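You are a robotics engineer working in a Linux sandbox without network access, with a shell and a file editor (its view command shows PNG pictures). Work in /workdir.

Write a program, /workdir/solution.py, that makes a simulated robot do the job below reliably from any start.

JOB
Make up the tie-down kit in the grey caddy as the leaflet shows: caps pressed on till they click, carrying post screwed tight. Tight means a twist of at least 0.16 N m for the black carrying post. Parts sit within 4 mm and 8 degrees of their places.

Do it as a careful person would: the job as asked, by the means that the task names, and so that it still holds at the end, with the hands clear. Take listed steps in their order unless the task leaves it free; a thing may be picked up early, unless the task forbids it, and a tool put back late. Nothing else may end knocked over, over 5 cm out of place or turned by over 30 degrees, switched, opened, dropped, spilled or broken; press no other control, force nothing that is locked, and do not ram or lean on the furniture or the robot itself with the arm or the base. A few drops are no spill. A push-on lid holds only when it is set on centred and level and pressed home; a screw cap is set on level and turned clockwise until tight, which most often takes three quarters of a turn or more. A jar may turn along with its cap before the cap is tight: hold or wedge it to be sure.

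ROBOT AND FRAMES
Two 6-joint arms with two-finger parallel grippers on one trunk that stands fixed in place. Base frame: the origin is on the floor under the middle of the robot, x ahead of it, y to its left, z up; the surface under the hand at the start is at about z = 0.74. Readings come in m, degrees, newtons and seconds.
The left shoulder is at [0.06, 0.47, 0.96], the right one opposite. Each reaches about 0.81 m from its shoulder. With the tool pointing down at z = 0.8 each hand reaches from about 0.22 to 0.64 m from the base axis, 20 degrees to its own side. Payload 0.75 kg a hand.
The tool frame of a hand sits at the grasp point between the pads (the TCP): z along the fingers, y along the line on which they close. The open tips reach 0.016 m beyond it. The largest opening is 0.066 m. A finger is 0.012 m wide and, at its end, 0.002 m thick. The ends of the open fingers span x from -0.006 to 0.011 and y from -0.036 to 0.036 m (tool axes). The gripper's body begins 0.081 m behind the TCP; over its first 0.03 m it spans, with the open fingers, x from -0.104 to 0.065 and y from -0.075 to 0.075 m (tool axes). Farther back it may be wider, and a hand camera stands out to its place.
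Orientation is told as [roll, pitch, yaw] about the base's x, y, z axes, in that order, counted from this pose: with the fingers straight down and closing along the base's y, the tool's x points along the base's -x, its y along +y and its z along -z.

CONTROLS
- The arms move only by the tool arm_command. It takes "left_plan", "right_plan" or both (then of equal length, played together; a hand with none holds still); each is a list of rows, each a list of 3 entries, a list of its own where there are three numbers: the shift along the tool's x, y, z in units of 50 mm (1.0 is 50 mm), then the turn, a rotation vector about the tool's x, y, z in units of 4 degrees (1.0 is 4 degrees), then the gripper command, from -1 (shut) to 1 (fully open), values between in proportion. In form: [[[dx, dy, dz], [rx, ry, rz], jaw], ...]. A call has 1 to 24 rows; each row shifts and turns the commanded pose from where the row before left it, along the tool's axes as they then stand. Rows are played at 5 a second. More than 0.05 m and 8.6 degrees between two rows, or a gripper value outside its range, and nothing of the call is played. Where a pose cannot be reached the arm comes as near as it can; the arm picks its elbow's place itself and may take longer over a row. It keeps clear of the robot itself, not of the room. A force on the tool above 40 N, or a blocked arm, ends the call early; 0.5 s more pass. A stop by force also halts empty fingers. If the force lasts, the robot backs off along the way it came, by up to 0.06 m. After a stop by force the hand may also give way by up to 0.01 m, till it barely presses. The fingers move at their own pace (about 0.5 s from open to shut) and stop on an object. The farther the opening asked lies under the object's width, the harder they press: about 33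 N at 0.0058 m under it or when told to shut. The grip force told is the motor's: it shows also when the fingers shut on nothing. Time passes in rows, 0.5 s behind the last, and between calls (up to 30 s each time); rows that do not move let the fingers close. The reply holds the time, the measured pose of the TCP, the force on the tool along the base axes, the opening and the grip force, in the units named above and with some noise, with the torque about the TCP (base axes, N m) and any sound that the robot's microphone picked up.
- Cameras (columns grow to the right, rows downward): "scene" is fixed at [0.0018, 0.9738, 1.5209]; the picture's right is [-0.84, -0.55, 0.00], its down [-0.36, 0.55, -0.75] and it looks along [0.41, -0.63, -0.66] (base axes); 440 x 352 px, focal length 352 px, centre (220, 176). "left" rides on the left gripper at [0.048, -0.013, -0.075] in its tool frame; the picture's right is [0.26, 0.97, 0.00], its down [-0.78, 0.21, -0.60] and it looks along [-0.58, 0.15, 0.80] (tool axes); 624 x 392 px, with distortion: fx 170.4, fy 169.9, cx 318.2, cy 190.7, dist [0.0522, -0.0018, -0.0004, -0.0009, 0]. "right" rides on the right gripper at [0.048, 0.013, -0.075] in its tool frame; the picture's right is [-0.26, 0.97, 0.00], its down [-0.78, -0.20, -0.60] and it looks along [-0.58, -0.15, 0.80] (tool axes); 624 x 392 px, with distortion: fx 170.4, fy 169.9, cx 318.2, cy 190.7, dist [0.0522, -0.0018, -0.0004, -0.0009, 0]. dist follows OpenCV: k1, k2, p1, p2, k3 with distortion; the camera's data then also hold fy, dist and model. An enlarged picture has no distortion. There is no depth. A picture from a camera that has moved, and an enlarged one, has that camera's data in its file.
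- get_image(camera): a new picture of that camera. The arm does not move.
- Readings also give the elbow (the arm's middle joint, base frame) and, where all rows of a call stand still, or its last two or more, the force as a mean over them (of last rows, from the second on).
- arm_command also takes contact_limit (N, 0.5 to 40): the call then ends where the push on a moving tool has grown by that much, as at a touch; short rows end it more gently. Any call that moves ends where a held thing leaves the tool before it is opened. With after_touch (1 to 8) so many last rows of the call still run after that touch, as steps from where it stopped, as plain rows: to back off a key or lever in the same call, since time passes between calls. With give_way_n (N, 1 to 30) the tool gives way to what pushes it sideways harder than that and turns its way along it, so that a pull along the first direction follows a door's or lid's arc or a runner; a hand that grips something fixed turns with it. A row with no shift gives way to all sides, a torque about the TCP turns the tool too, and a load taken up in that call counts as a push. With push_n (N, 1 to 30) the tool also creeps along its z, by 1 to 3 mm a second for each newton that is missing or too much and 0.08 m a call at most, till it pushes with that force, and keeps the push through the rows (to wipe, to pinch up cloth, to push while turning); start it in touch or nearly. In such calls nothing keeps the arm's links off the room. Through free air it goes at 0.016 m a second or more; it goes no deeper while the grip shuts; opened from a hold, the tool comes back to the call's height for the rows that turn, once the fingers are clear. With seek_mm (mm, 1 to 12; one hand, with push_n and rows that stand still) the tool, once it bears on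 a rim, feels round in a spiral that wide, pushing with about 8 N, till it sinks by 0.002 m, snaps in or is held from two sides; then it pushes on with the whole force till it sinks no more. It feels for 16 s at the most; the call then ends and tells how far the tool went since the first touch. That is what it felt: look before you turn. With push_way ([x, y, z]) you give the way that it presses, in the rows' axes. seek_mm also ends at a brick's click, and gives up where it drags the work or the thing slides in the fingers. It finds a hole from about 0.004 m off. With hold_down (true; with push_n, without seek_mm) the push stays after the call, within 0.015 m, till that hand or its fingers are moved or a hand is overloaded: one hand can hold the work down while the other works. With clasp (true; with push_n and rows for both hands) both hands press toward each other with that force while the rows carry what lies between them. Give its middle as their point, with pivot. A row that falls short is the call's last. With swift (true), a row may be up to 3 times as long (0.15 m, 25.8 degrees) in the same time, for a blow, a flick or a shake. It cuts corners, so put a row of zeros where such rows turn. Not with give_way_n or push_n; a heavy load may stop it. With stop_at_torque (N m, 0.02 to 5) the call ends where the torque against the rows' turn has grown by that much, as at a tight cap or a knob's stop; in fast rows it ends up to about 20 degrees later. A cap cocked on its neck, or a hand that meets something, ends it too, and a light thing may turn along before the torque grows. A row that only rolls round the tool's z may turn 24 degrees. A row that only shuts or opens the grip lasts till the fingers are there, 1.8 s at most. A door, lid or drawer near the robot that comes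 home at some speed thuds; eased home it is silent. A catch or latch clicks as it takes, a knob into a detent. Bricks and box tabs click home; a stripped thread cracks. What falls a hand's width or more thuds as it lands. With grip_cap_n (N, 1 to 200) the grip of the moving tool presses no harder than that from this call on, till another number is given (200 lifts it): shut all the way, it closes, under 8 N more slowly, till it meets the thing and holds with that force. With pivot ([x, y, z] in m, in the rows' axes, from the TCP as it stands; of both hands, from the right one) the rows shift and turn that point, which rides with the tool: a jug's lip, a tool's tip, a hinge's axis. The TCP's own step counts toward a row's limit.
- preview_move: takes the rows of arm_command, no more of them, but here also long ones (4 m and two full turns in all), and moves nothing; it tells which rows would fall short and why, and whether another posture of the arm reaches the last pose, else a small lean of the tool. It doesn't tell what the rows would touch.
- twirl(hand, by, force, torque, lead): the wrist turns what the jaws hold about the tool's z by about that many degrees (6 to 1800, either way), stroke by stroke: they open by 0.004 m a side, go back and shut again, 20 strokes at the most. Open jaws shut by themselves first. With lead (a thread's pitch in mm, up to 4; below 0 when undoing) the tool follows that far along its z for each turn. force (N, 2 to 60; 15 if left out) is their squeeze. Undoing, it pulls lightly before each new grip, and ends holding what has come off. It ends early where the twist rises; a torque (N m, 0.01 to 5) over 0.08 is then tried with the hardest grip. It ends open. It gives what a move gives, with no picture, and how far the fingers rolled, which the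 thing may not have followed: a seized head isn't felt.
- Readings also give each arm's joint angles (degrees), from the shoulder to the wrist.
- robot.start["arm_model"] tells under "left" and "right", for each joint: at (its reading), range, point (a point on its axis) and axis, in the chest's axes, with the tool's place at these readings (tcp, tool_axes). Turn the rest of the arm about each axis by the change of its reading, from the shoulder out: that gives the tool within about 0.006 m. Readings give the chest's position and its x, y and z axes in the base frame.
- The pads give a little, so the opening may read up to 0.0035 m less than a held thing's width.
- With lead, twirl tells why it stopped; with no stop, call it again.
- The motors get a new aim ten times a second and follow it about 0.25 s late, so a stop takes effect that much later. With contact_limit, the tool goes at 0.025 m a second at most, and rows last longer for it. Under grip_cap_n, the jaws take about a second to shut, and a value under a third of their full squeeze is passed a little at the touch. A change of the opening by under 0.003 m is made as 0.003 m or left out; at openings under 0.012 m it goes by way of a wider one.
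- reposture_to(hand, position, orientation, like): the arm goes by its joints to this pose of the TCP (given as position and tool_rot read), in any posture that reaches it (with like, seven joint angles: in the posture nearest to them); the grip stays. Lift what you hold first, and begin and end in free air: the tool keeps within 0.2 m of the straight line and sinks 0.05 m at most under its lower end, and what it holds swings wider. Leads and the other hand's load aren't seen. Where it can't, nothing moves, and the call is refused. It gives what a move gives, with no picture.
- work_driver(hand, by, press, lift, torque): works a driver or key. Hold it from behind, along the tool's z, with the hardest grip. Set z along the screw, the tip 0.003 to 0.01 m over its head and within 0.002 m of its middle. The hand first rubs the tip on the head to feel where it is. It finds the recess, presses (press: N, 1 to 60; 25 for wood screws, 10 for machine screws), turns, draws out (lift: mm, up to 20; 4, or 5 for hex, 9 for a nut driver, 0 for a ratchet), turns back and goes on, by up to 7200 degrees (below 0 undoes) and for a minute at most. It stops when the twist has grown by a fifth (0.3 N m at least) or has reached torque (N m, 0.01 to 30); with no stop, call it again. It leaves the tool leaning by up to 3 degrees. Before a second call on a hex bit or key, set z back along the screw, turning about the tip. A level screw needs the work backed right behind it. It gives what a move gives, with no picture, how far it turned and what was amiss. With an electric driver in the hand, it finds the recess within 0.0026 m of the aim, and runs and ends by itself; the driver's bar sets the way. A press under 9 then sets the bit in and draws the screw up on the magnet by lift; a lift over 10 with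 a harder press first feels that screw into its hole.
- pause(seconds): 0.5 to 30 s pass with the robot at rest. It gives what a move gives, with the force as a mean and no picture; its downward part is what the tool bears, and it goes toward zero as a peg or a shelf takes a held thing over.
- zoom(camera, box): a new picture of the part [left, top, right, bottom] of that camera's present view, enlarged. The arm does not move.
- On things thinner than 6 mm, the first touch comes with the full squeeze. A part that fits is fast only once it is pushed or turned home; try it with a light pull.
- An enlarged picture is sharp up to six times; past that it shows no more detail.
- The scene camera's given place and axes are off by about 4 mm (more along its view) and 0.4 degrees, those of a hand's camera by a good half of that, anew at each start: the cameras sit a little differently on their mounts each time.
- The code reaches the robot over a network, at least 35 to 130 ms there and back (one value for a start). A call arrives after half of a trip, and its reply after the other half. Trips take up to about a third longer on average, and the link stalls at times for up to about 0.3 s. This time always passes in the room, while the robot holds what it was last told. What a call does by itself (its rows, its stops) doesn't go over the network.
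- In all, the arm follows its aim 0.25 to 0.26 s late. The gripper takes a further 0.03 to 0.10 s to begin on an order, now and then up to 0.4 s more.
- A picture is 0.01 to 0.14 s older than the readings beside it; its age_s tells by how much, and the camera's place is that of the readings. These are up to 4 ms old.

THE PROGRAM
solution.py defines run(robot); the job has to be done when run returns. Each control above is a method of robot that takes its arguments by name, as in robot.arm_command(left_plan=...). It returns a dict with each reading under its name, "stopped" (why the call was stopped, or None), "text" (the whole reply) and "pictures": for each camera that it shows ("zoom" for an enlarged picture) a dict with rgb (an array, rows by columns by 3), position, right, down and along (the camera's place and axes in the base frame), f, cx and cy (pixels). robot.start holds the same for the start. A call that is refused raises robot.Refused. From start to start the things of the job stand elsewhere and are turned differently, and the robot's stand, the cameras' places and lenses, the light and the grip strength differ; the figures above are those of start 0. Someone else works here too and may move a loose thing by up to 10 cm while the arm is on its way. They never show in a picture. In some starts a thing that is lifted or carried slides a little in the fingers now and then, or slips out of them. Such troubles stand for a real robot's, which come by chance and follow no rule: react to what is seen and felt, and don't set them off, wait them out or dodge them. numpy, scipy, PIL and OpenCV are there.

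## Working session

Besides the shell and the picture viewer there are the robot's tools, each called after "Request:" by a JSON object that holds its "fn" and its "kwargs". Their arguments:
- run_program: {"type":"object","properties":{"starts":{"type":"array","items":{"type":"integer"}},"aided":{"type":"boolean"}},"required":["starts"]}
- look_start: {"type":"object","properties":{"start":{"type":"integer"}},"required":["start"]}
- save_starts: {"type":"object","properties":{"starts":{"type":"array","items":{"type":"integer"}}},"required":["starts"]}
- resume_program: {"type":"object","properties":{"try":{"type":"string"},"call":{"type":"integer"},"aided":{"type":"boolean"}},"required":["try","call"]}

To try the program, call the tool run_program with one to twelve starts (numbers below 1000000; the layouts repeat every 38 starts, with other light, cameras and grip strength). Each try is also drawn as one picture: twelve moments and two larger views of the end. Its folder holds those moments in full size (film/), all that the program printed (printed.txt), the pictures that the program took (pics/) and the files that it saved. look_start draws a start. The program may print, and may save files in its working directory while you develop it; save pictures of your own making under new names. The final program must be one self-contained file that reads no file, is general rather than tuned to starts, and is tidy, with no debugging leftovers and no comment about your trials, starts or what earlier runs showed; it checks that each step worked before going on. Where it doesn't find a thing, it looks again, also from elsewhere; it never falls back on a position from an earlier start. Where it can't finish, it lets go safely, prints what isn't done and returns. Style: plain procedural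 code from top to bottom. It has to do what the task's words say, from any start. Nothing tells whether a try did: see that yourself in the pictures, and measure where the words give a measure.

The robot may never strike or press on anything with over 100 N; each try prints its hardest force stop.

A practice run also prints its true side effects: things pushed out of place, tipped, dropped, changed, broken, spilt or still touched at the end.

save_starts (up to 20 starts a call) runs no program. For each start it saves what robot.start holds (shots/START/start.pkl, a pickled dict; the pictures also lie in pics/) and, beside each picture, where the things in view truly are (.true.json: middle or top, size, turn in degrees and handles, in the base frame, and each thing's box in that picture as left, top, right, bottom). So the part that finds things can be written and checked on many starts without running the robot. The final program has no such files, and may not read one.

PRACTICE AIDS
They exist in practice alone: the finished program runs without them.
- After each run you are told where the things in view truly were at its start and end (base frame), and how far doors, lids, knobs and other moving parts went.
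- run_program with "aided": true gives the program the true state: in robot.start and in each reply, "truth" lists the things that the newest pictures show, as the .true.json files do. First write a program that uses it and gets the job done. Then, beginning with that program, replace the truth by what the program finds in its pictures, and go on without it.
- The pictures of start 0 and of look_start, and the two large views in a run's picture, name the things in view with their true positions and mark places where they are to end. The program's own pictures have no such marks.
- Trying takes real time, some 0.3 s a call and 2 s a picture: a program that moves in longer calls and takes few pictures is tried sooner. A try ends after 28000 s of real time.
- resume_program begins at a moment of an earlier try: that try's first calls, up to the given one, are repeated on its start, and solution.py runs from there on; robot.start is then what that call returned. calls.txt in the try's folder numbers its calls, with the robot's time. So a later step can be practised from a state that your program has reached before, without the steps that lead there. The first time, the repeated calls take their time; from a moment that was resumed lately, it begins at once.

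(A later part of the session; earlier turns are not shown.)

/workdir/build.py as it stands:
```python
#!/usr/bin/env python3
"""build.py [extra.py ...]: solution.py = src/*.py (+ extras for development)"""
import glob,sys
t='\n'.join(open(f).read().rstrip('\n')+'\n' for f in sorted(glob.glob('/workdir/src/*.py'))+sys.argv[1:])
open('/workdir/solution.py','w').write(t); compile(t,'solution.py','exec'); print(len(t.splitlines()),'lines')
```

```bash
cd /workdir && cat sv.py && cat x/log.py && cat tr.py && cat vf.py && cat off.py
```

```text
# survey recall: sv.py RUN|PREFIX ...
exec(open('off.py').read())
np.set_printoptions(precision=0,suppress=True,linewidth=200)
if os.environ.get('X'): exec(open(os.environ['X']).read())
import collections; S=collections.defaultdict(list)
for pre in sys.argv[1:]:
  for d in sorted(glob.glob('runs/'+pre+('' if 'start' in pre else '*'))):
    run=os.path.basename(d); L=loadL(run); c0=min(k for k,P in L['pics'].items() if 'inspect' in P['by'] or 'draw_caddy_near' in P['by'] or 'slide_caddy' in P['by'])
    cs=[c for c,P in L['pics'].items() if 'look_round' in P['by'] and P['zoom']==1 and c<c0]
    pics=[restore(run,c) for c in cs]; restore(run,c0,False); loose.clear(); doubtful.clear(); t0=time.time()
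    T={}
    for p in pics:
        for k,c,yaw,tilt in truths(p):
            if k!='caddy': T[k,round(c[0],3),round(c[1],3)]=c
    map_table(pics); note_parts(pics); out=[]; used=set()
    for (k,*_),c in T.items():
        m=[(norm(centre(k,p['pose'])[:2]-c[:2]),n) for n,p in enumerate(loose) if p['kind']==k]
        if m and min(m)[0]<.03: used.add(min(m)[1]); s=loose[min(m)[1]]['score']; S[k].append(s); out+=['%s%s %.2f'%(k,c[:2]/MM,s)]*int(s<.55)
        else: out.append('MISSED %s%s'%(k,c[:2]/MM))
    out+=['EXTRA %s%s %.2f'%(p['kind'],centre(p['kind'],p['pose'])[:2]/MM,p['score']) for n,p in enumerate(loose) if n not in used and (p['kind'] not in('cap','post','buckle') or p['score']<.66)]; S['post']+=[p['score'] for p in loose if p['kind']=='post']
    out+=['??%s%s %.2f'%(p['kind'],centre(p['kind'],p['pose'])[:2]/MM,p['score']) for p in doubtful]
    print(run[4:],len(T),len(loose),'%.0fs'%(time.time()-t0),' '.join(out),flush=True)
print(' '.join('%s %.2f/%.2f'%(k,np.median(v),np.percentile(v,5)) for k,v in S.items()))

# ======================== development harness
import pickle, traceback, builtins, time as _time
np.set_printoptions(precision=1, suppress=True, linewidth=200)
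_L = dict(calls=[], fits=[], lag=[], n=0, npic=0, t=0, truth=[], out=[])
def print(*a):
    _L['out'].append('#%d %.0fs ' % (_L['n'], _L['t']) + ' '.join(map(str, a)))
class _Rec:
    def __init__(s, r): s.r = r; s.start = r.start; s.Refused = r.Refused
    def __getattr__(s, name):
        def f(**k):
            r = getattr(s.r, name)(**k); _L['n'] += 1; _L['t'] = r.get('t', _L['t'])
            if name != 'zoom': _L['last'] = r
            if 'truth' in r: _L['truth'] = r['truth']
            for p in r['pictures'].values(): p['call'] = _L['n']; p['truth'] = r.get('truth')
            _L['calls'].append((name, k, dict(r, pictures={c: {a: b for a, b in p.items() if a != 'rgb'} for c, p in r['pictures'].items()})))
            extra = [x for x in r if not x.startswith(('left', 'right', 'chest')) and x not in ('t', 'text', 'stopped', 'pictures', 'truth')]
            extra = [x for x in extra if x != 'stops so far']
            if name not in ('zoom', 'preview_move') and (extra or r['stopped']): 'force on the tool changed' in str(r['stopped']) and not r.get('heard') or print('   !', name, {x[:60]: str(r[x])[:150] for x in extra if x != 'stops so far'} or '', r['stopped'] if not extra else '')
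            return r
        return f
_fit = fit
def fit(pic, kind, T, cover, sigma, *a, **k):
    res = _fit(pic, kind, T, cover, sigma, *a, **k)
    shape = k.get('pattern') or PATTERNS[kind]
    _L['fits'].append(dict(call=pic.get('call'), kind=kind, T0=T, T=res[0], found=float(res[1]), info=res[2], hand=pic['hand'], q=pic['q'], gap=pic['gap'], C=camera(pic),
                           mount=arms[pic['hand']]['mount'], u=edges(pic, shape, res[0], cover)[1].astype(np.float32), truth=pic.get('truth'), by=traceback.extract_stack(limit=2)[0].name, sigma=sigma, args=a, cover=cv2.imencode('.png', cover)[1]))
    return res
_follow = follow
def follow(hand, path, *a, **k):
    q0 = arms[hand]['q']; r = _follow(hand, path, *a, **k)
    _L['lag'].append(dict(h=hand, call=_L['n'], q0=q0, before=path[-2] if len(path) > 1 else q0, goal=path[-1], q=arms[hand]['q'], aim=arms[hand]['aim'], F=_L['last'][hand + '_force'], opt=k, load=bool(arms[hand]['load']), by=traceback.extract_stack(limit=3)[0].name))
    return r
_plan = plan
def plan(part, seat, *a):
    r = _plan(part, seat, *a)
    if traceback.extract_stack(limit=2)[0].name == 'take' and r[2]:
        G = part['pose'] @ r[2]['pose']
        print('  plan', part['kind'], centre(part['kind'], part['pose']) / MM, 'STRAY' * bool(part['stray']), 'cost %.1f' % r[0], r[1], 'w%d' % round(r[2]['width'] / MM), 'tilt %.0f' % (np.arccos(-G[2, 2] * .9999) / DEG), 'stop', None if r[3] is None else r[3][:2, 3] / MM)
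    return r
_survey = survey
def survey():
    r = _survey()
    print('survey', cell['state'][30:] / [MM, MM, DEG], ' '.join('%s(%.0f,%.0f|%.2f)' % (p['kind'], *centre(p['kind'], p['pose'])[:2] / MM, p['score']) for p in sorted(loose, key=lambda p: p['kind'])), '??', ' '.join('%s(%.0f,%.0f|%.2f)' % (p['kind'], *centre(p['kind'], p['pose'])[:2] / MM, p['score']) for p in doubtful))
    cv2.imwrite('map%d.png' % _L['n'], (cell['bare'] * 120 + cell['table'] * 100).astype(np.uint8))
    for h in HANDS: print('  ', h, arms[h]['errors'] / np.r_[MM, MM, MM, [DEG] * 6, spread(1, 1)], (arms[h]['mount'] - arms[h]['given mount'])[:3, 3] / MM)
    return r
_ta = tumbled_at
def tumbled_at(pics, place, kind, before):
    s, P = _ta(pics, place, kind, before); c = centre(kind, P)
    tr = [(t['centre'], t['yaw'], t['tilt']) for p in pics[:1] for t in p.get('truth') or [] if kind in t['name'] and norm(np.array(t['centre']) - c) < .04]
    print('  stray?', kind, '%.2f' % s, c / MM, 'lean %.0f' % (np.arccos(P[2, 2] * .9999) / DEG), 'in' if over_caddy(c) else 'out', tr[:1])
    return s, P
_lal = look_at_load
def look_at_load(hand, *a):
    h0 = arms[hand]['load']['held']; n = len(_L['fits']); pic = _lal(hand, *a); P = shift(*PINCH)
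    d = offset(P, arms[hand]['load']['held'] @ inv(h0) @ P) / spread(1, 1); f = [round(x['found'], 2) for x in _L['fits'][n:]]
    _L.setdefault('held', []).append((_L['n'], arms[hand]['load']['kind'], d, f))
    if norm(d[:3]) > 2.5 or norm(d[3:]) > 4 or max(f) < .5: print('   held moved', d, f)
    return pic
import copy
_look = look
def look(hand, point=None, zoom=1.0):
    pic = _look(hand, point, zoom); a = arms[hand]
    _L.setdefault('pics', {})[_L['n']] = copy.deepcopy(dict(hand=hand, q=pic['q'], gap=pic['gap'], load=pic['load'], mount=a['mount'], mat=a.get('mat'), state=cell['state'], cov=cell['covariance'].astype(np.float32), point=point, zoom=zoom,
        seated=seated, loose=loose, doubtful=doubtful, last=cell.get('last seen'), by=[f.name for f in traceback.extract_stack(limit=4)[:3]], part=_L.get('part')))
    return pic
_inspect = inspect
def inspect(hand, part):
    _L['part'] = copy.deepcopy(part); r = _inspect(hand, part); _L['part'] = None; return r
_run = run
def run(robot):
    t0 = _time.time(); robot = _Rec(robot)
    try: globals().get('trial', _run)(robot)
    except Exception: print(traceback.format_exc())
    _L.update(final=_L['truth'], nseated=len(seated), caddy=caddy_pose(), bare=cell.get('bare'), table=cell.get('table'), bin=cell.get('bin'))
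    open('out.txt', 'w').write('\n'.join(_L['out']))
    pickle.dump(_L, open('L.pkl', 'wb'))
    builtins.print('seated', len(seated), 'real s', round(_time.time() - t0), (_L['out'] or [''])[-1][-60:].replace('\n', ' '))
_misfit = misfit
def misfit(kind, pose, seat):
    aside, above, angle = _misfit(kind, pose, seat)
    if traceback.extract_stack(limit=2)[0].name == 'insert':
        print(f"{kind}: {aside / MM:.1f} mm aside, {above / MM:.1f} mm above, {angle / DEG:.1f} degrees off its seat")
    else:
        found = max(f['found'] for f in _L['fits'][-3:] if f['kind'] == kind and f['call'] == _L['n'])
        print(f"   let go: found {found:.2f} {aside / MM:.1f} mm aside, {above / MM:.1f} mm above, {angle / DEG:.1f} degrees")
    return aside, above, angle
# tr.py RUN...: only the troubles
import sys,re,subprocess
for run in sys.argv[1:]:
    items=subprocess.run(['python3','lg.py',run,'-q'],capture_output=True,text=True).stdout.strip().split(' | ')
    out=[]
    for s in items:
        m=re.match(r'\d+ (\w+): (\S+)a (\S+)z (\S+)d',s)
        if m and float(m[2])<2.5 and float(m[3])<(8 if m[1]=='post' else 4) and float(m[4])<4 or re.match(r"\d+ ! \{'heard': 'snap'\}|\d+ survey|.*torque grew",s): continue
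        m=re.match(r'\d+ ok\? (\S+) (\S+)a (\S+)z (\S+)d',s)
        if m and float(m[1])>.55 and float(m[2])<2.6 and abs(float(m[3]))<3 and float(m[4])<5: continue
        out.append(s[:90])
    print(run,' | '.join(out),'\n')
# verify end states from the tool's printed truth (runs/*/L.pkl 'final' or a pasted line): vf.py PREFIX..
exec(open('off.py').read())
import glob,re,collections
np.set_printoptions(precision=1,suppress=True,linewidth=200)
def check(things):
    cad=[t for t in things if 'caddy' in t[0]][0]; out=[]
    parts=[([v for k,v in NAME.items() if k in t[0]][0],np.array(t[1]),t[2]) for t in things if 'caddy' not in t[0] and any(k in t[0] for k in NAME)]
    best=None
    for dy in np.arange(-.5,.51,.1):
        C=flat(*cad[1][:2],TABLE,(cad[2]+dy)*DEG); r=[]
        for kind,c,yaw in parts:
            x=apply(inv(C),c); s=min([s for k,s in SEATS if k==kind],key=lambda s:norm(centre(kind,s)-x))
            a=0 if kind in ROUND+('post',) else wrap((yaw-cad[2]-dy+180*(kind=='guard'))*DEG-np.arctan2(s[1,0],s[0,0]))/DEG
            r.append((kind,s[:3,:3].T@(x-centre(kind,s))/MM,a))
        v=sum(min(norm(d[:2]),5)**2 for _,d,_ in r)
        if best is None or v<best[0]: best=v,r
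    return best[1]
if __name__=='__main__':
  S=collections.defaultdict(list)
  for pre in sys.argv[1:]:
    for d in sorted(glob.glob('runs/'+pre+'*')):
        L=loadL(os.path.basename(d)); T=[(t['name'],t['centre'],t['yaw']) for t in L['final']]
        if L['nseated']<18 or not any('caddy' in t[0] for t in T): continue
        r=check(T)
        for k,dd,a in r: S[k].append(np.r_[dd,a])
        print(d[5:],len(r),'worst %.1f mm %.0f deg'%(max(norm(dd) for _,dd,_ in r),max(abs(a) for *_,a in r)),end=' | ')
  print()
  for k,v in S.items(): v=np.array(v); print(k,len(v),'median',np.median(v,0),'mean',np.clip(v,-5,5).mean(0),'5%',np.percentile(v,5,0),'95%',np.percentile(v,95,0))
exec(open('/workdir/vl.py').read().split("if __name__")[0])
import copy,functools,time
loadL=functools.lru_cache(3)(loadL)
NAME={'hook':'hook','blue strap':'blue','yellow':'yellow','cap':'cap','guard':'guard','buckle':'buckle','post':'post','caddy':'caddy'}
def restore(run,call,image=True):
    L=loadL(run); call=min(L['pics'],key=lambda c:abs(c-call)); P=copy.deepcopy(L['pics'][call]); h=P['hand']
    if 'given mount' not in arms['left']: setup(0)
    cell.update(state=P['state'],covariance=P['cov'].astype(float),bare=L['bare'].copy(),table=L['table'],heard='',misses=[],fallen=set()); cell['was bare']=L['bare'].copy(); cell['bin']=L['bin'] if 'bin' in L else L['table']*0
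    for k,hh in enumerate(HANDS):
        last=[p for p in L['pics'].values() if p['hand']==hh][-1]
        arms[hh].update(errors=cell['state'][15*k:15*k+15],mat=last['mat'],mount=last['mount'],load=None,q=last['q'])
    arms[h].update(q=P['q'],gap=P['gap'],load=P['load']); loose[:]=P['loose']; doubtful[:]=P.get('doubtful',[]); seated[:]=P['seated']
    if not image: return P
    p=picof(run,L,call); p.update(hand=h,q=P['q'],gap=P['gap'],load=P['load'],P=P,call=call)
    return p
def truths(p):
    return [([v for k,v in NAME.items() if k in t['name']][0],np.array(t['centre']),t['yaw'],t['tilt']) for t in (p.get('truth') or []) if any(k in t['name'] for k in NAME)]
def calls_by(run,name): return [c for c,P in loadL(run)['pics'].items() if name in P['by']]
```

```bash
cd /workdir && (ulimit -v 3000000; time timeout 550 python3 sv.py 030) 2>&1 | tail -40
```

```text
start105 15 19 33s 
start107 15 19 33s EXTRA post[239. 115.] 0.65
start108 15 19 33s 
start114 15 19 33s 
start117 15 19 31s 
start148 15 19 34s 
start149 15 19 33s 
start150 15 19 36s MISSED guard[376. 264.] EXTRA guard[369. 233.] 0.67 ??guard[386. 274.] 0.53
start80 15 19 29s 
start93 15 19 30s 
guard 0.75/0.59 blue 0.74/0.71 hook 0.85/0.79 buckle 0.82/0.72 yellow 0.72/0.70 post 0.79/0.69

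real	5m29.891s
user	5m29.840s
sys	0m1.038s
```

```bash
cd /workdir && cp -r src src_bak8 && python3 build.py x/log.py
```

```text
2218 lines
```

Request:
{"fn": "run_program", "kwargs": {"starts": [93,105,108,153,156,164,173,177,179,183], "aided": true}}

```text
start 93: the program ran to its end; ended at 1882 s after 1216 calls; force stops 0; side effects: none; picture: runs/031_start93/film.png
truly, at the start (base frame, m): grey strap caddy middle [0.51, 0.15, 0.775], turned -90.0 degrees; black corner guard middle [0.502, 0.548, 0.762], turned -1.0 degrees; blue strap coil middle [0.348, 0.417, 0.752], turned -139.0 degrees; red strap hook middle [0.503, -0.11, 0.744], turned 175.0 degrees; cam buckle middle [0.659, 0.215, 0.747], turned 87.0 degrees; black corner guard middle [0.319, 0.225, 0.762], turned 124.0 degrees; blue strap coil middle [0.631, 0.378, 0.752], turned -4.0 degrees; red strap hook middle [0.514, -0.259, 0.744], turned 93.0 degrees; cam buckle middle [0.308, -0.393, 0.747], turned 170.0 degrees; black corner guard middle [0.492, 0.64, 0.762], turned 33.0 degrees; yellow strap coil middle [0.528, 0.385, 0.752], turned -21.0 degrees; red strap hook middle [0.651, -0.099, 0.744], turned -81.0 degrees; cam buckle middle [0.342, -0.041, 0.747], turned -59.0 degrees; black corner guard middle [0.43, 0.389, 0.762], turned -121.0 degrees; yellow strap coil middle [0.645, 0.467, 0.752], turned 73.0 degrees; red strap hook middle [0.631, -0.307, 0.744], turned 134.0 degrees
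truly, at the end (base frame, m): grey strap caddy middle [0.485, 0.17, 0.775], turned -90.0 degrees; black corner guard middle [0.412, 0.036, 0.77], turned 0.0 degrees; blue strap coil middle [0.484, 0.265, 0.76], turned -156.0 degrees; red strap hook middle [0.547, 0.117, 0.752], turned -90.0 degrees; cam buckle middle [0.422, 0.196, 0.755], turned -90.0 degrees; black corner guard middle [0.411, 0.303, 0.77], turned -90.0 degrees; blue strap coil middle [0.485, 0.074, 0.76], turned -32.0 degrees; red strap hook middle [0.546, 0.224, 0.752], turned -90.0 degrees; cam buckle middle [0.424, 0.143, 0.755], turned -90.0 degrees; black corner guard middle [0.558, 0.304, 0.77], turned -180.0 degrees; yellow strap coil middle [0.485, 0.265, 0.785], turned -34.0 degrees; red strap hook middle [0.547, 0.117, 0.76], turned -90.0 degrees; cam buckle middle [0.422, 0.248, 0.755], turned -90.0 degrees; black corner guard middle [0.559, 0.036, 0.77], turned 90.0 degrees; yellow strap coil middle [0.485, 0.075, 0.785], turned 28.0 degrees; red strap hook middle [0.547, 0.225, 0.76], turned -89.0 degrees
seated 18 real s 1817 #1216 1882s Not done: post

start 105: the program ran to its end; ended at 1717 s after 1042 calls; force stops 0; side effects: none; picture: runs/031_start105/film.png
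truly, at the start (base frame, m): grey strap caddy middle [0.525, 0.274, 0.775], turned -89.0 degrees; black corner guard middle [0.357, 0.727, 0.762], turned 78.0 degrees; blue strap coil middle [0.48, 0.798, 0.752], turned -169.0 degrees; red strap hook middle [0.47, 0.026, 0.744], turned -40.0 degrees; cam buckle middle [0.324, 0.01, 0.747], turned 147.0 degrees; black corner guard middle [0.382, 0.615, 0.762], turned -137.0 degrees; blue strap coil middle [0.433, 0.536, 0.752], turned 88.0 degrees; red strap hook middle [0.626, -0.187, 0.744], turned 27.0 degrees; cam buckle middle [0.341, 0.34, 0.747], turned 39.0 degrees; black corner guard middle [0.639, 0.494, 0.762], turned 91.0 degrees; yellow strap coil middle [0.527, 0.676, 0.752], turned -115.0 degrees; red strap hook middle [0.584, 0.041, 0.744], turned -84.0 degrees; cam buckle middle [0.317, -0.105, 0.747], turned 142.0 degrees; black corner guard middle [0.789, 0.599, 0.762], turned 24.0 degrees; yellow strap coil middle [0.607, 0.669, 0.752], turned -89.0 degrees; red strap hook middle [0.591, -0.083, 0.744], turned 159.0 degrees
truly, at the end (base frame, m): grey strap caddy middle [0.525, 0.274, 0.775], turned -89.0 degrees; black corner guard middle [0.602, 0.142, 0.77], turned 92.0 degrees; blue strap coil middle [0.526, 0.179, 0.76], turned 117.0 degrees; red strap hook middle [0.586, 0.33, 0.752], turned -87.0 degrees; cam buckle middle [0.461, 0.35, 0.755], turned -88.0 degrees; black corner guard middle [0.595, 0.409, 0.77], turned -179.0 degrees; blue strap coil middle [0.522, 0.369, 0.76], turned 74.0 degrees; red strap hook middle [0.587, 0.223, 0.752], turned -88.0 degrees; cam buckle middle [0.461, 0.299, 0.755], turned -89.0 degrees; black corner guard middle [0.446, 0.406, 0.77],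 turned -88.0 degrees; yellow strap coil middle [0.523, 0.368, 0.785], turned -146.0 degrees; red strap hook middle [0.587, 0.222, 0.76], turned -89.0 degrees; cam buckle middle [0.463, 0.246, 0.755], turned -89.0 degrees; black corner guard middle [0.508, 0.561, 0.762], turned 60.0 degrees; yellow strap coil middle [0.526, 0.179, 0.785], turned -134.0 degrees; red strap hook middle [0.585, 0.329, 0.76], turned -90.0 degrees
seated 17 real s 1728 #1042 1717s Not done: guard, post

start 108: the program ran to its end; ended at 1451 s after 899 calls; force stops 0; side effects: none; picture: runs/031_start108/film.png
truly, at the start (base frame, m): grey strap caddy middle [0.429, 0.245, 0.775], turned -90.0 degrees; black corner guard middle [0.291, 0.582, 0.762], turned 68.0 degrees; blue strap coil middle [0.375, 0.79, 0.752], turned 38.0 degrees; red strap hook middle [0.488, 0.014, 0.744], turned -81.0 degrees; cam buckle middle [0.36, -0.125, 0.747], turned 172.0 degrees; black corner guard middle [0.397, 0.697, 0.762], turned -17.0 degrees; blue strap coil middle [0.587, 0.324, 0.752], turned -26.0 degrees; red strap hook middle [0.444, -0.239, 0.744], turned 79.0 degrees; cam buckle middle [0.258, 0.126, 0.747], turned 54.0 degrees; black corner guard middle [0.62, 0.578, 0.762], turned -89.0 degrees; yellow strap coil middle [0.305, 0.507, 0.752], turned -93.0 degrees; red strap hook middle [0.58, 0.046, 0.744], turned -83.0 degrees; cam buckle middle [0.446, -0.14, 0.747], turned 121.0 degrees; black corner guard middle [0.469, 0.56, 0.762], turned -171.0 degrees; yellow strap coil middle [0.548, 0.69, 0.752], turned -171.0 degrees; red strap hook middle [0.552, -0.238, 0.744], turned -41.0 degrees
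truly, at the end (base frame, m): grey strap caddy middle [0.447, 0.3, 0.775], turned -90.0 degrees; black corner guard middle [0.373, 0.166, 0.77], turned 0.0 degrees; blue strap coil middle [0.448, 0.394, 0.76], turned -21.0 degrees; red strap hook middle [0.509, 0.354, 0.752], turned -90.0 degrees; cam buckle middle [0.386, 0.221, 0.755], turned -90.0 degrees; black corner guard middle [0.521, 0.434, 0.77], turned -180.0 degrees; blue strap coil middle [0.448, 0.204, 0.76], turned -41.0 degrees; red strap hook middle [0.509, 0.247, 0.752], turned -89.0 degrees; cam buckle middle [0.385, 0.325, 0.755], turned -90.0 degrees; black corner guard middle [0.373, 0.434, 0.77], turned -90.0 degrees; yellow strap coil middle [0.447, 0.395, 0.785], turned -107.0 degrees; red strap hook middle [0.51, 0.246, 0.76], turned -90.0 degrees; cam buckle middle [0.386, 0.274, 0.755], turned -90.0 degrees; black corner guard middle [0.521, 0.166, 0.77], turned 90.0 degrees; yellow strap coil middle [0.447, 0.204, 0.785], turned 130.0 degrees; red strap hook middle [0.509, 0.355, 0.76], turned -89.0 degrees
seated 19 real s 1777 #899 1451s The kit is made up.

start 153: the program ran to its end; ended at 1419 s after 848 calls; force stops 0; side effects: none; picture: runs/031_start153/film.png
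truly, at the start (base frame, m): grey strap caddy middle [0.46, 0.2, 0.775], turned -90.0 degrees; black corner guard middle [0.508, 0.7, 0.762], turned -78.0 degrees; blue strap coil middle [0.374, 0.586, 0.752], turned 153.0 degrees; red strap hook middle [0.519, -0.047, 0.744], turned 88.0 degrees; cam buckle middle [0.373, -0.027, 0.747], turned -73.0 degrees; black corner guard middle [0.287, 0.299, 0.762], turned 145.0 degrees; blue strap coil middle [0.641, 0.507, 0.752], turned 140.0 degrees; red strap hook middle [0.416, -0.29, 0.744], turned -31.0 degrees; cam buckle middle [0.439, -0.004, 0.747], turned -167.0 degrees; black corner guard middle [0.276, 0.378, 0.762], turned 96.0 degrees; yellow strap coil middle [0.375, 0.499, 0.752], turned 105.0 degrees; red strap hook middle [0.618, -0.009, 0.744], turned -77.0 degrees; cam buckle middle [0.284, 0.199, 0.747], turned 15.0 degrees; black corner guard middle [0.502, 0.604, 0.762], turned 25.0 degrees; yellow strap coil middle [0.483, 0.439, 0.752], turned -80.0 degrees; red strap hook middle [0.603, -0.194, 0.744], turned -83.0 degrees
truly, at the end (base frame, m): grey strap caddy middle [0.466, 0.195, 0.775], turned -91.0 degrees; black corner guard middle [0.542, 0.328, 0.77], turned 179.0 degrees; blue strap coil middle [0.468, 0.289, 0.76], turned 108.0 degrees; red strap hook middle [0.526, 0.141, 0.752], turned -91.0 degrees; cam buckle middle [0.404, 0.17, 0.755], turned -91.0 degrees; black corner guard middle [0.389, 0.063, 0.77], turned -1.0 degrees; blue strap coil middle [0.465, 0.099, 0.76], turned 93.0 degrees; red strap hook middle [0.529, 0.248, 0.752], turned -91.0 degrees; cam buckle middle [0.404, 0.223, 0.755], turned -91.0 degrees; black corner guard middle [0.395, 0.33, 0.77],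 turned -91.0 degrees; yellow strap coil middle [0.468, 0.29, 0.785], turned 74.0 degrees; red strap hook middle [0.526, 0.14, 0.76], turned -91.0 degrees; cam buckle middle [0.406, 0.274, 0.755], turned -91.0 degrees; black corner guard middle [0.536, 0.06, 0.77], turned 89.0 degrees; yellow strap coil middle [0.464, 0.1, 0.785], turned -125.0 degrees; red strap hook middle [0.529, 0.247, 0.76], turned -91.0 degrees
seated 19 real s 1782 #848 1418s The kit is made up.

start 156: the program ran to its end; ended at 1919 s after 1193 calls; force stops 0; side effects: none; picture: runs/031_start156/film.png
truly, at the start (base frame, m): grey strap caddy middle [0.41, 0.15, 0.775], turned -90.0 degrees; black corner guard middle [0.204, 0.506, 0.762], turned 68.0 degrees; blue strap coil middle [0.478, 0.526, 0.752], turned -55.0 degrees; red strap hook middle [0.563, -0.031, 0.744], turned -111.0 degrees; cam buckle middle [0.249, 0.068, 0.747], turned -92.0 degrees; black corner guard middle [0.403, 0.692, 0.762], turned -57.0 degrees; blue strap coil middle [0.516, 0.372, 0.752], turned 1.0 degrees; red strap hook middle [0.385, -0.243, 0.744], turned 8.0 degrees; cam buckle middle [0.299, -0.394, 0.747], turned -128.0 degrees; black corner guard middle [0.279, 0.569, 0.762], turned 37.0 degrees; yellow strap coil middle [0.641, 0.395, 0.752], turned 147.0 degrees; red strap hook middle [0.259, -0.271, 0.744], turned 79.0 degrees; cam buckle middle [0.543, -0.312, 0.747], turned 153.0 degrees; black corner guard middle [0.371, 0.58, 0.762], turned -123.0 degrees; yellow strap coil middle [0.326, 0.439, 0.752], turned -160.0 degrees; red strap hook middle [0.52, -0.182, 0.744], turned -1.0 degrees
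truly, at the end (base frame, m): grey strap caddy middle [0.412, 0.148, 0.775], turned -90.0 degrees; black corner guard middle [0.339, 0.282, 0.77], turned -90.0 degrees; blue strap coil middle [0.411, 0.054, 0.76], turned -113.0 degrees; red strap hook middle [0.475, 0.094, 0.76], turned -90.0 degrees; cam buckle middle [0.349, 0.225, 0.755], turned -90.0 degrees; black corner guard middle [0.337, 0.014, 0.77], turned 0.0 degrees; blue strap coil middle [0.412, 0.242, 0.76], turned -14.0 degrees; red strap hook middle [0.474, 0.093, 0.752], turned -90.0 degrees; cam buckle middle [0.35, 0.122, 0.755], turned -90.0 degrees; black corner guard middle [0.486, 0.014, 0.77], turned 90.0 degrees; yellow strap coil middle [0.412, 0.054, 0.785], turned 102.0 degrees; red strap hook middle [0.474, 0.201, 0.752], turned -90.0 degrees; cam buckle middle [0.349, 0.069, 0.755], turned -90.0 degrees; black corner guard middle [0.486, 0.282, 0.77], turned 180.0 degrees; yellow strap coil middle [0.413, 0.243, 0.785], turned 170.0 degrees; red strap hook middle [0.475, 0.202, 0.76], turned -90.0 degrees
seated 19 real s 2129 #1193 1919s The kit is made up.

start 164: the program ran to its end; ended at 1671 s after 1094 calls; force stops 0; side effects: none; picture: runs/031_start164/film.png
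truly, at the start (base frame, m): grey strap caddy middle [0.51, 0.2, 0.775], turned -90.0 degrees; black corner guard middle [0.698, 0.665, 0.762], turned 9.0 degrees; blue strap coil middle [0.563, 0.498, 0.752], turned -68.0 degrees; red strap hook middle [0.409, -0.326, 0.744], turned -108.0 degrees; cam buckle middle [0.459, -0.039, 0.747], turned -111.0 degrees; black corner guard middle [0.31, 0.718, 0.762], turned 105.0 degrees; blue strap coil middle [0.74, 0.453, 0.752], turned -94.0 degrees; red strap hook middle [0.541, -0.287, 0.744], turned 49.0 degrees; cam buckle middle [0.301, 0.113, 0.747], turned -37.0 degrees; black corner guard middle [0.335, 0.517, 0.762], turned 13.0 degrees; yellow strap coil middle [0.504, 0.413, 0.752], turned 93.0 degrees; red strap hook middle [0.641, -0.067, 0.744], turned -56.0 degrees; cam buckle middle [0.358, -0.001, 0.747], turned -69.0 degrees; black corner guard middle [0.445, 0.523, 0.762], turned -52.0 degrees; yellow strap coil middle [0.467, 0.697, 0.752], turned 166.0 degrees; red strap hook middle [0.636, -0.186, 0.744], turned 16.0 degrees
truly, at the end (base frame, m): grey strap caddy middle [0.517, 0.193, 0.775], turned -92.0 degrees; black corner guard middle [0.437, 0.062, 0.77], turned -2.0 degrees; blue strap coil middle [0.52, 0.288, 0.76], turned -97.0 degrees; red strap hook middle [0.576, 0.136, 0.752], turned -93.0 degrees; cam buckle middle [0.454, 0.169, 0.755], turned -92.0 degrees; black corner guard middle [0.448, 0.33, 0.77], turned -92.0 degrees; blue strap coil middle [0.513, 0.097, 0.76], turned -111.0 degrees; red strap hook middle [0.581, 0.245, 0.752], turned -92.0 degrees; cam buckle middle [0.458, 0.273, 0.755], turned -92.0 degrees; black corner guard middle [0.596, 0.324, 0.77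], turned 178.0 degrees; yellow strap coil middle [0.521, 0.288, 0.785], turned 76.0 degrees; red strap hook middle [0.577, 0.136, 0.76], turned -92.0 degrees; cam buckle middle [0.456, 0.221, 0.755], turned -93.0 degrees; black corner guard middle [0.586, 0.055, 0.77], turned 88.0 degrees; yellow strap coil middle [0.513, 0.098, 0.785], turned 90.0 degrees; red strap hook middle [0.581, 0.244, 0.76], turned -92.0 degrees
seated 19 real s 2059 #1094 1671s The kit is made up.

start 173: the program ran to its end; ended at 1459 s after 900 calls; force stops 0; side effects: none; picture: runs/031_start173/film.png
truly, at the start (base frame, m): grey strap caddy middle [0.546, 0.093, 0.775], turned -80.0 degrees; black corner guard middle [0.342, 0.333, 0.762], turned 95.0 degrees; blue strap coil middle [0.492, 0.345, 0.752], turned -164.0 degrees; red strap hook middle [0.508, -0.432, 0.744], turned 160.0 degrees; cam buckle middle [0.452, -0.212, 0.747], turned 74.0 degrees; black corner guard middle [0.48, 0.646, 0.762], turned -20.0 degrees; blue strap coil middle [0.569, 0.349, 0.752], turned -85.0 degrees; red strap hook middle [0.536, -0.297, 0.744], turned -98.0 degrees; cam buckle middle [0.623, -0.227, 0.747], turned 179.0 degrees; black corner guard middle [0.553, 0.51, 0.762], turned 109.0 degrees; yellow strap coil middle [0.677, 0.396, 0.752], turned -133.0 degrees; red strap hook middle [0.587, -0.144, 0.744], turned -21.0 degrees; cam buckle middle [0.346, -0.262, 0.747], turned -111.0 degrees; black corner guard middle [0.377, 0.512, 0.762], turned 178.0 degrees; yellow strap coil middle [0.478, 0.431, 0.752], turned -86.0 degrees; red strap hook middle [0.641, -0.327, 0.744], turned -61.0 degrees
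truly, at the end (base frame, m): grey strap caddy middle [0.442, 0.088, 0.775], turned -81.0 degrees; black corner guard middle [0.388, -0.055, 0.77], turned 9.0 degrees; blue strap coil middle [0.427, 0.182, 0.76], turned 176.0 degrees; red strap hook middle [0.51, 0.044, 0.752], turned -82.0 degrees; cam buckle middle [0.384, 0.054, 0.755], turned -82.0 degrees; black corner guard middle [0.534, -0.033, 0.77], turned 99.0 degrees; blue strap coil middle [0.455, -0.005, 0.76], turned -117.0 degrees; red strap hook middle [0.494, 0.152, 0.752], turned -81.0 degrees; cam buckle middle [0.392, 0.001, 0.755], turned -81.0 degrees; black corner guard middle [0.348, 0.209, 0.77], turned -81.0 degrees; yellow strap coil middle [0.456, -0.006, 0.785], turned 177.0 degrees; red strap hook middle [0.494, 0.152, 0.76], turned -81.0 degrees; cam buckle middle [0.377, 0.105, 0.755], turned -81.0 degrees; black corner guard middle [0.494, 0.233, 0.77], turned -171.0 degrees; yellow strap coil middle [0.427, 0.181, 0.785], turned -120.0 degrees; red strap hook middle [0.51, 0.045, 0.76], turned -81.0 degrees
seated 19 real s 1903 #900 1458s The kit is made up.

start 177: the program ran to its end; ended at 1501 s after 953 calls; force stops 0; side effects: none; picture: runs/031_start177/film.png
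truly, at the start (base frame, m): grey strap caddy middle [0.503, 0.04, 0.775], turned -91.0 degrees; black corner guard middle [0.423, 0.265, 0.762], turned 142.0 degrees; blue strap coil middle [0.56, 0.293, 0.752], turned -2.0 degrees; red strap hook middle [0.507, -0.473, 0.744], turned -148.0 degrees; cam buckle middle [0.302, -0.292, 0.747], turned 163.0 degrees; black corner guard middle [0.243, 0.393, 0.762], turned 121.0 degrees; blue strap coil middle [0.334, 0.336, 0.752], turned -83.0 degrees; red strap hook middle [0.394, -0.271, 0.744], turned -62.0 degrees; cam buckle middle [0.607, -0.206, 0.747], turned 59.0 degrees; black corner guard middle [0.532, 0.551, 0.762], turned 27.0 degrees; yellow strap coil middle [0.63, 0.469, 0.752], turned -136.0 degrees; red strap hook middle [0.524, -0.198, 0.744], turned 104.0 degrees; cam buckle middle [0.307, -0.002, 0.747], turned -137.0 degrees; black corner guard middle [0.369, 0.545, 0.762], turned -39.0 degrees; yellow strap coil middle [0.375, 0.417, 0.752], turned -80.0 degrees; red strap hook middle [0.572, -0.343, 0.744], turned -63.0 degrees
truly, at the end (base frame, m): grey strap caddy middle [0.441, 0.05, 0.775], turned -92.0 degrees; black corner guard middle [0.519, 0.182, 0.77], turned 178.0 degrees; blue strap coil middle [0.443, 0.145, 0.76], turned -19.0 degrees; red strap hook middle [0.505, 0.103, 0.752], turned -91.0 degrees; cam buckle middle [0.379, 0.027, 0.755], turned -92.0 degrees; black corner guard middle [0.363, -0.081, 0.77], turned -2.0 degrees; blue strap coil middle [0.438, -0.045, 0.76], turned -62.0 degrees; red strap hook middle [0.5, -0.006, 0.752], turned -92.0 degrees; cam buckle middle [0.376, -0.027, 0.755], turned -92.0 degrees; black corner guard middle [0.51, -0.086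, 0.77], turned 88.0 degrees; yellow strap coil middle [0.438, -0.045, 0.785], turned -129.0 degrees; red strap hook middle [0.505, 0.103, 0.76], turned -92.0 degrees; cam buckle middle [0.381, 0.13, 0.755], turned -94.0 degrees; black corner guard middle [0.372, 0.186, 0.77], turned -92.0 degrees; yellow strap coil middle [0.445, 0.144, 0.785], turned -113.0 degrees; red strap hook middle [0.501, -0.005, 0.76], turned -92.0 degrees
seated 19 real s 1826 #953 1501s The kit is made up.

start 179: the program ran to its end; ended at 1493 s after 920 calls; force stops 0; side effects: none; picture: runs/031_start179/film.png
truly, at the start (base frame, m): grey strap caddy middle [0.412, 0.098, 0.775], turned -89.0 degrees; black corner guard middle [0.218, 0.603, 0.762], turned 154.0 degrees; blue strap coil middle [0.315, 0.59, 0.752], turned 142.0 degrees; red strap hook middle [0.428, -0.137, 0.744], turned -84.0 degrees; cam buckle middle [0.358, -0.125, 0.747], turned 83.0 degrees; black corner guard middle [0.363, 0.436, 0.762], turned -19.0 degrees; blue strap coil middle [0.492, 0.359, 0.752], turned -2.0 degrees; red strap hook middle [0.434, -0.256, 0.744], turned -80.0 degrees; cam buckle middle [0.551, -0.387, 0.747], turned 110.0 degrees; black corner guard middle [0.431, 0.468, 0.762], turned -171.0 degrees; yellow strap coil middle [0.354, 0.348, 0.752], turned -124.0 degrees; red strap hook middle [0.526, -0.18, 0.744], turned -86.0 degrees; cam buckle middle [0.218, -0.087, 0.747], turned -164.0 degrees; black corner guard middle [0.263, 0.37, 0.762], turned -61.0 degrees; yellow strap coil middle [0.245, 0.256, 0.752], turned 37.0 degrees; red strap hook middle [0.531, -0.292, 0.744], turned 15.0 degrees
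truly, at the end (base frame, m): grey strap caddy middle [0.416, 0.095, 0.775], turned -89.0 degrees; black corner guard middle [0.343, -0.039, 0.77], turned 1.0 degrees; blue strap coil middle [0.415, 0.19, 0.76], turned 83.0 degrees; red strap hook middle [0.476, 0.152, 0.76], turned -89.0 degrees; cam buckle middle [0.353, 0.12, 0.755], turned -89.0 degrees; black corner guard middle [0.491, -0.037, 0.77], turned 91.0 degrees; blue strap coil middle [0.416, 0.001, 0.76], turned -45.0 degrees; red strap hook middle [0.476, 0.151, 0.752], turned -89.0 degrees; cam buckle middle [0.355, 0.068, 0.755], turned -89.0 degrees; black corner guard middle [0.487, 0.23, 0.77], turned -179.0 degrees; yellow strap coil middle [0.414, 0.191, 0.785], turned -137.0 degrees; red strap hook middle [0.478, 0.043, 0.752], turned -90.0 degrees; cam buckle middle [0.354, 0.016, 0.755], turned -89.0 degrees; black corner guard middle [0.339, 0.228, 0.77], turned -89.0 degrees; yellow strap coil middle [0.416, 0.001, 0.785], turned 98.0 degrees; red strap hook middle [0.479, 0.044, 0.76], turned -89.0 degrees
seated 19 real s 1826 #920 1493s The kit is made up.

start 183: the program ran to its end; ended at 1773 s after 1074 calls; force stops 0; side effects: none; picture: runs/031_start183/film.png
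truly, at the start (base frame, m): grey strap caddy middle [0.41, 0.15, 0.775], turned -90.0 degrees; black corner guard middle [0.237, 0.244, 0.762], turned 51.0 degrees; red strap hook middle [0.433, -0.174, 0.744], turned 84.0 degrees; cam buckle middle [0.451, -0.07, 0.747], turned 176.0 degrees; black corner guard middle [0.536, 0.544, 0.762], turned 124.0 degrees; blue strap coil middle [0.422, 0.551, 0.752], turned 72.0 degrees; red strap hook middle [0.465, -0.377, 0.744], turned -104.0 degrees; cam buckle middle [0.24, -0.254, 0.747], turned -136.0 degrees; black corner guard middle [0.449, 0.465, 0.762], turned -1.0 degrees; yellow strap coil middle [0.546, 0.658, 0.752], turned -100.0 degrees; red strap hook middle [0.538, -0.13, 0.744], turned -143.0 degrees; cam buckle middle [0.35, -0.194, 0.747], turned 79.0 degrees; black corner guard middle [0.326, 0.549, 0.762], turned -160.0 degrees; yellow strap coil middle [0.322, 0.689, 0.752], turned -75.0 degrees; red strap hook middle [0.554, -0.31, 0.744], turned -69.0 degrees; cam buckle middle [0.359, -0.084, 0.747], turned 172.0 degrees
truly, at the end (base frame, m): grey strap caddy middle [0.414, 0.146, 0.775], turned -91.0 degrees; black corner guard middle [0.338, 0.012, 0.77], turned -1.0 degrees; blue strap coil middle [0.413, 0.052, 0.76], turned -85.0 degrees; red strap hook middle [0.474, 0.092, 0.752], turned -91.0 degrees; cam buckle middle [0.352, 0.121, 0.755], turned -91.0 degrees; black corner guard middle [0.486, 0.011, 0.77], turned 89.0 degrees; blue strap coil middle [0.414, 0.24, 0.76], turned 25.0 degrees; red strap hook middle [0.476, 0.2, 0.752], turned -89.0 degrees; cam buckle middle [0.351, 0.069, 0.755], turned -91.0 degrees; black corner guard middle [0.489, 0.279, 0.77], turned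 179.0 degrees; yellow strap coil middle [0.413, 0.05, 0.785], turned -176.0 degrees; red strap hook middle [0.476, 0.199, 0.76], turned -92.0 degrees; cam buckle middle [0.351, 0.173, 0.755], turned -91.0 degrees; black corner guard middle [0.341, 0.28, 0.77], turned -90.0 degrees; yellow strap coil middle [0.416, 0.241, 0.785], turned -148.0 degrees; red strap hook middle [0.475, 0.091, 0.76], turned -90.0 degrees
seated 19 real s 2061 #1074 1773s The kit is made up.
```

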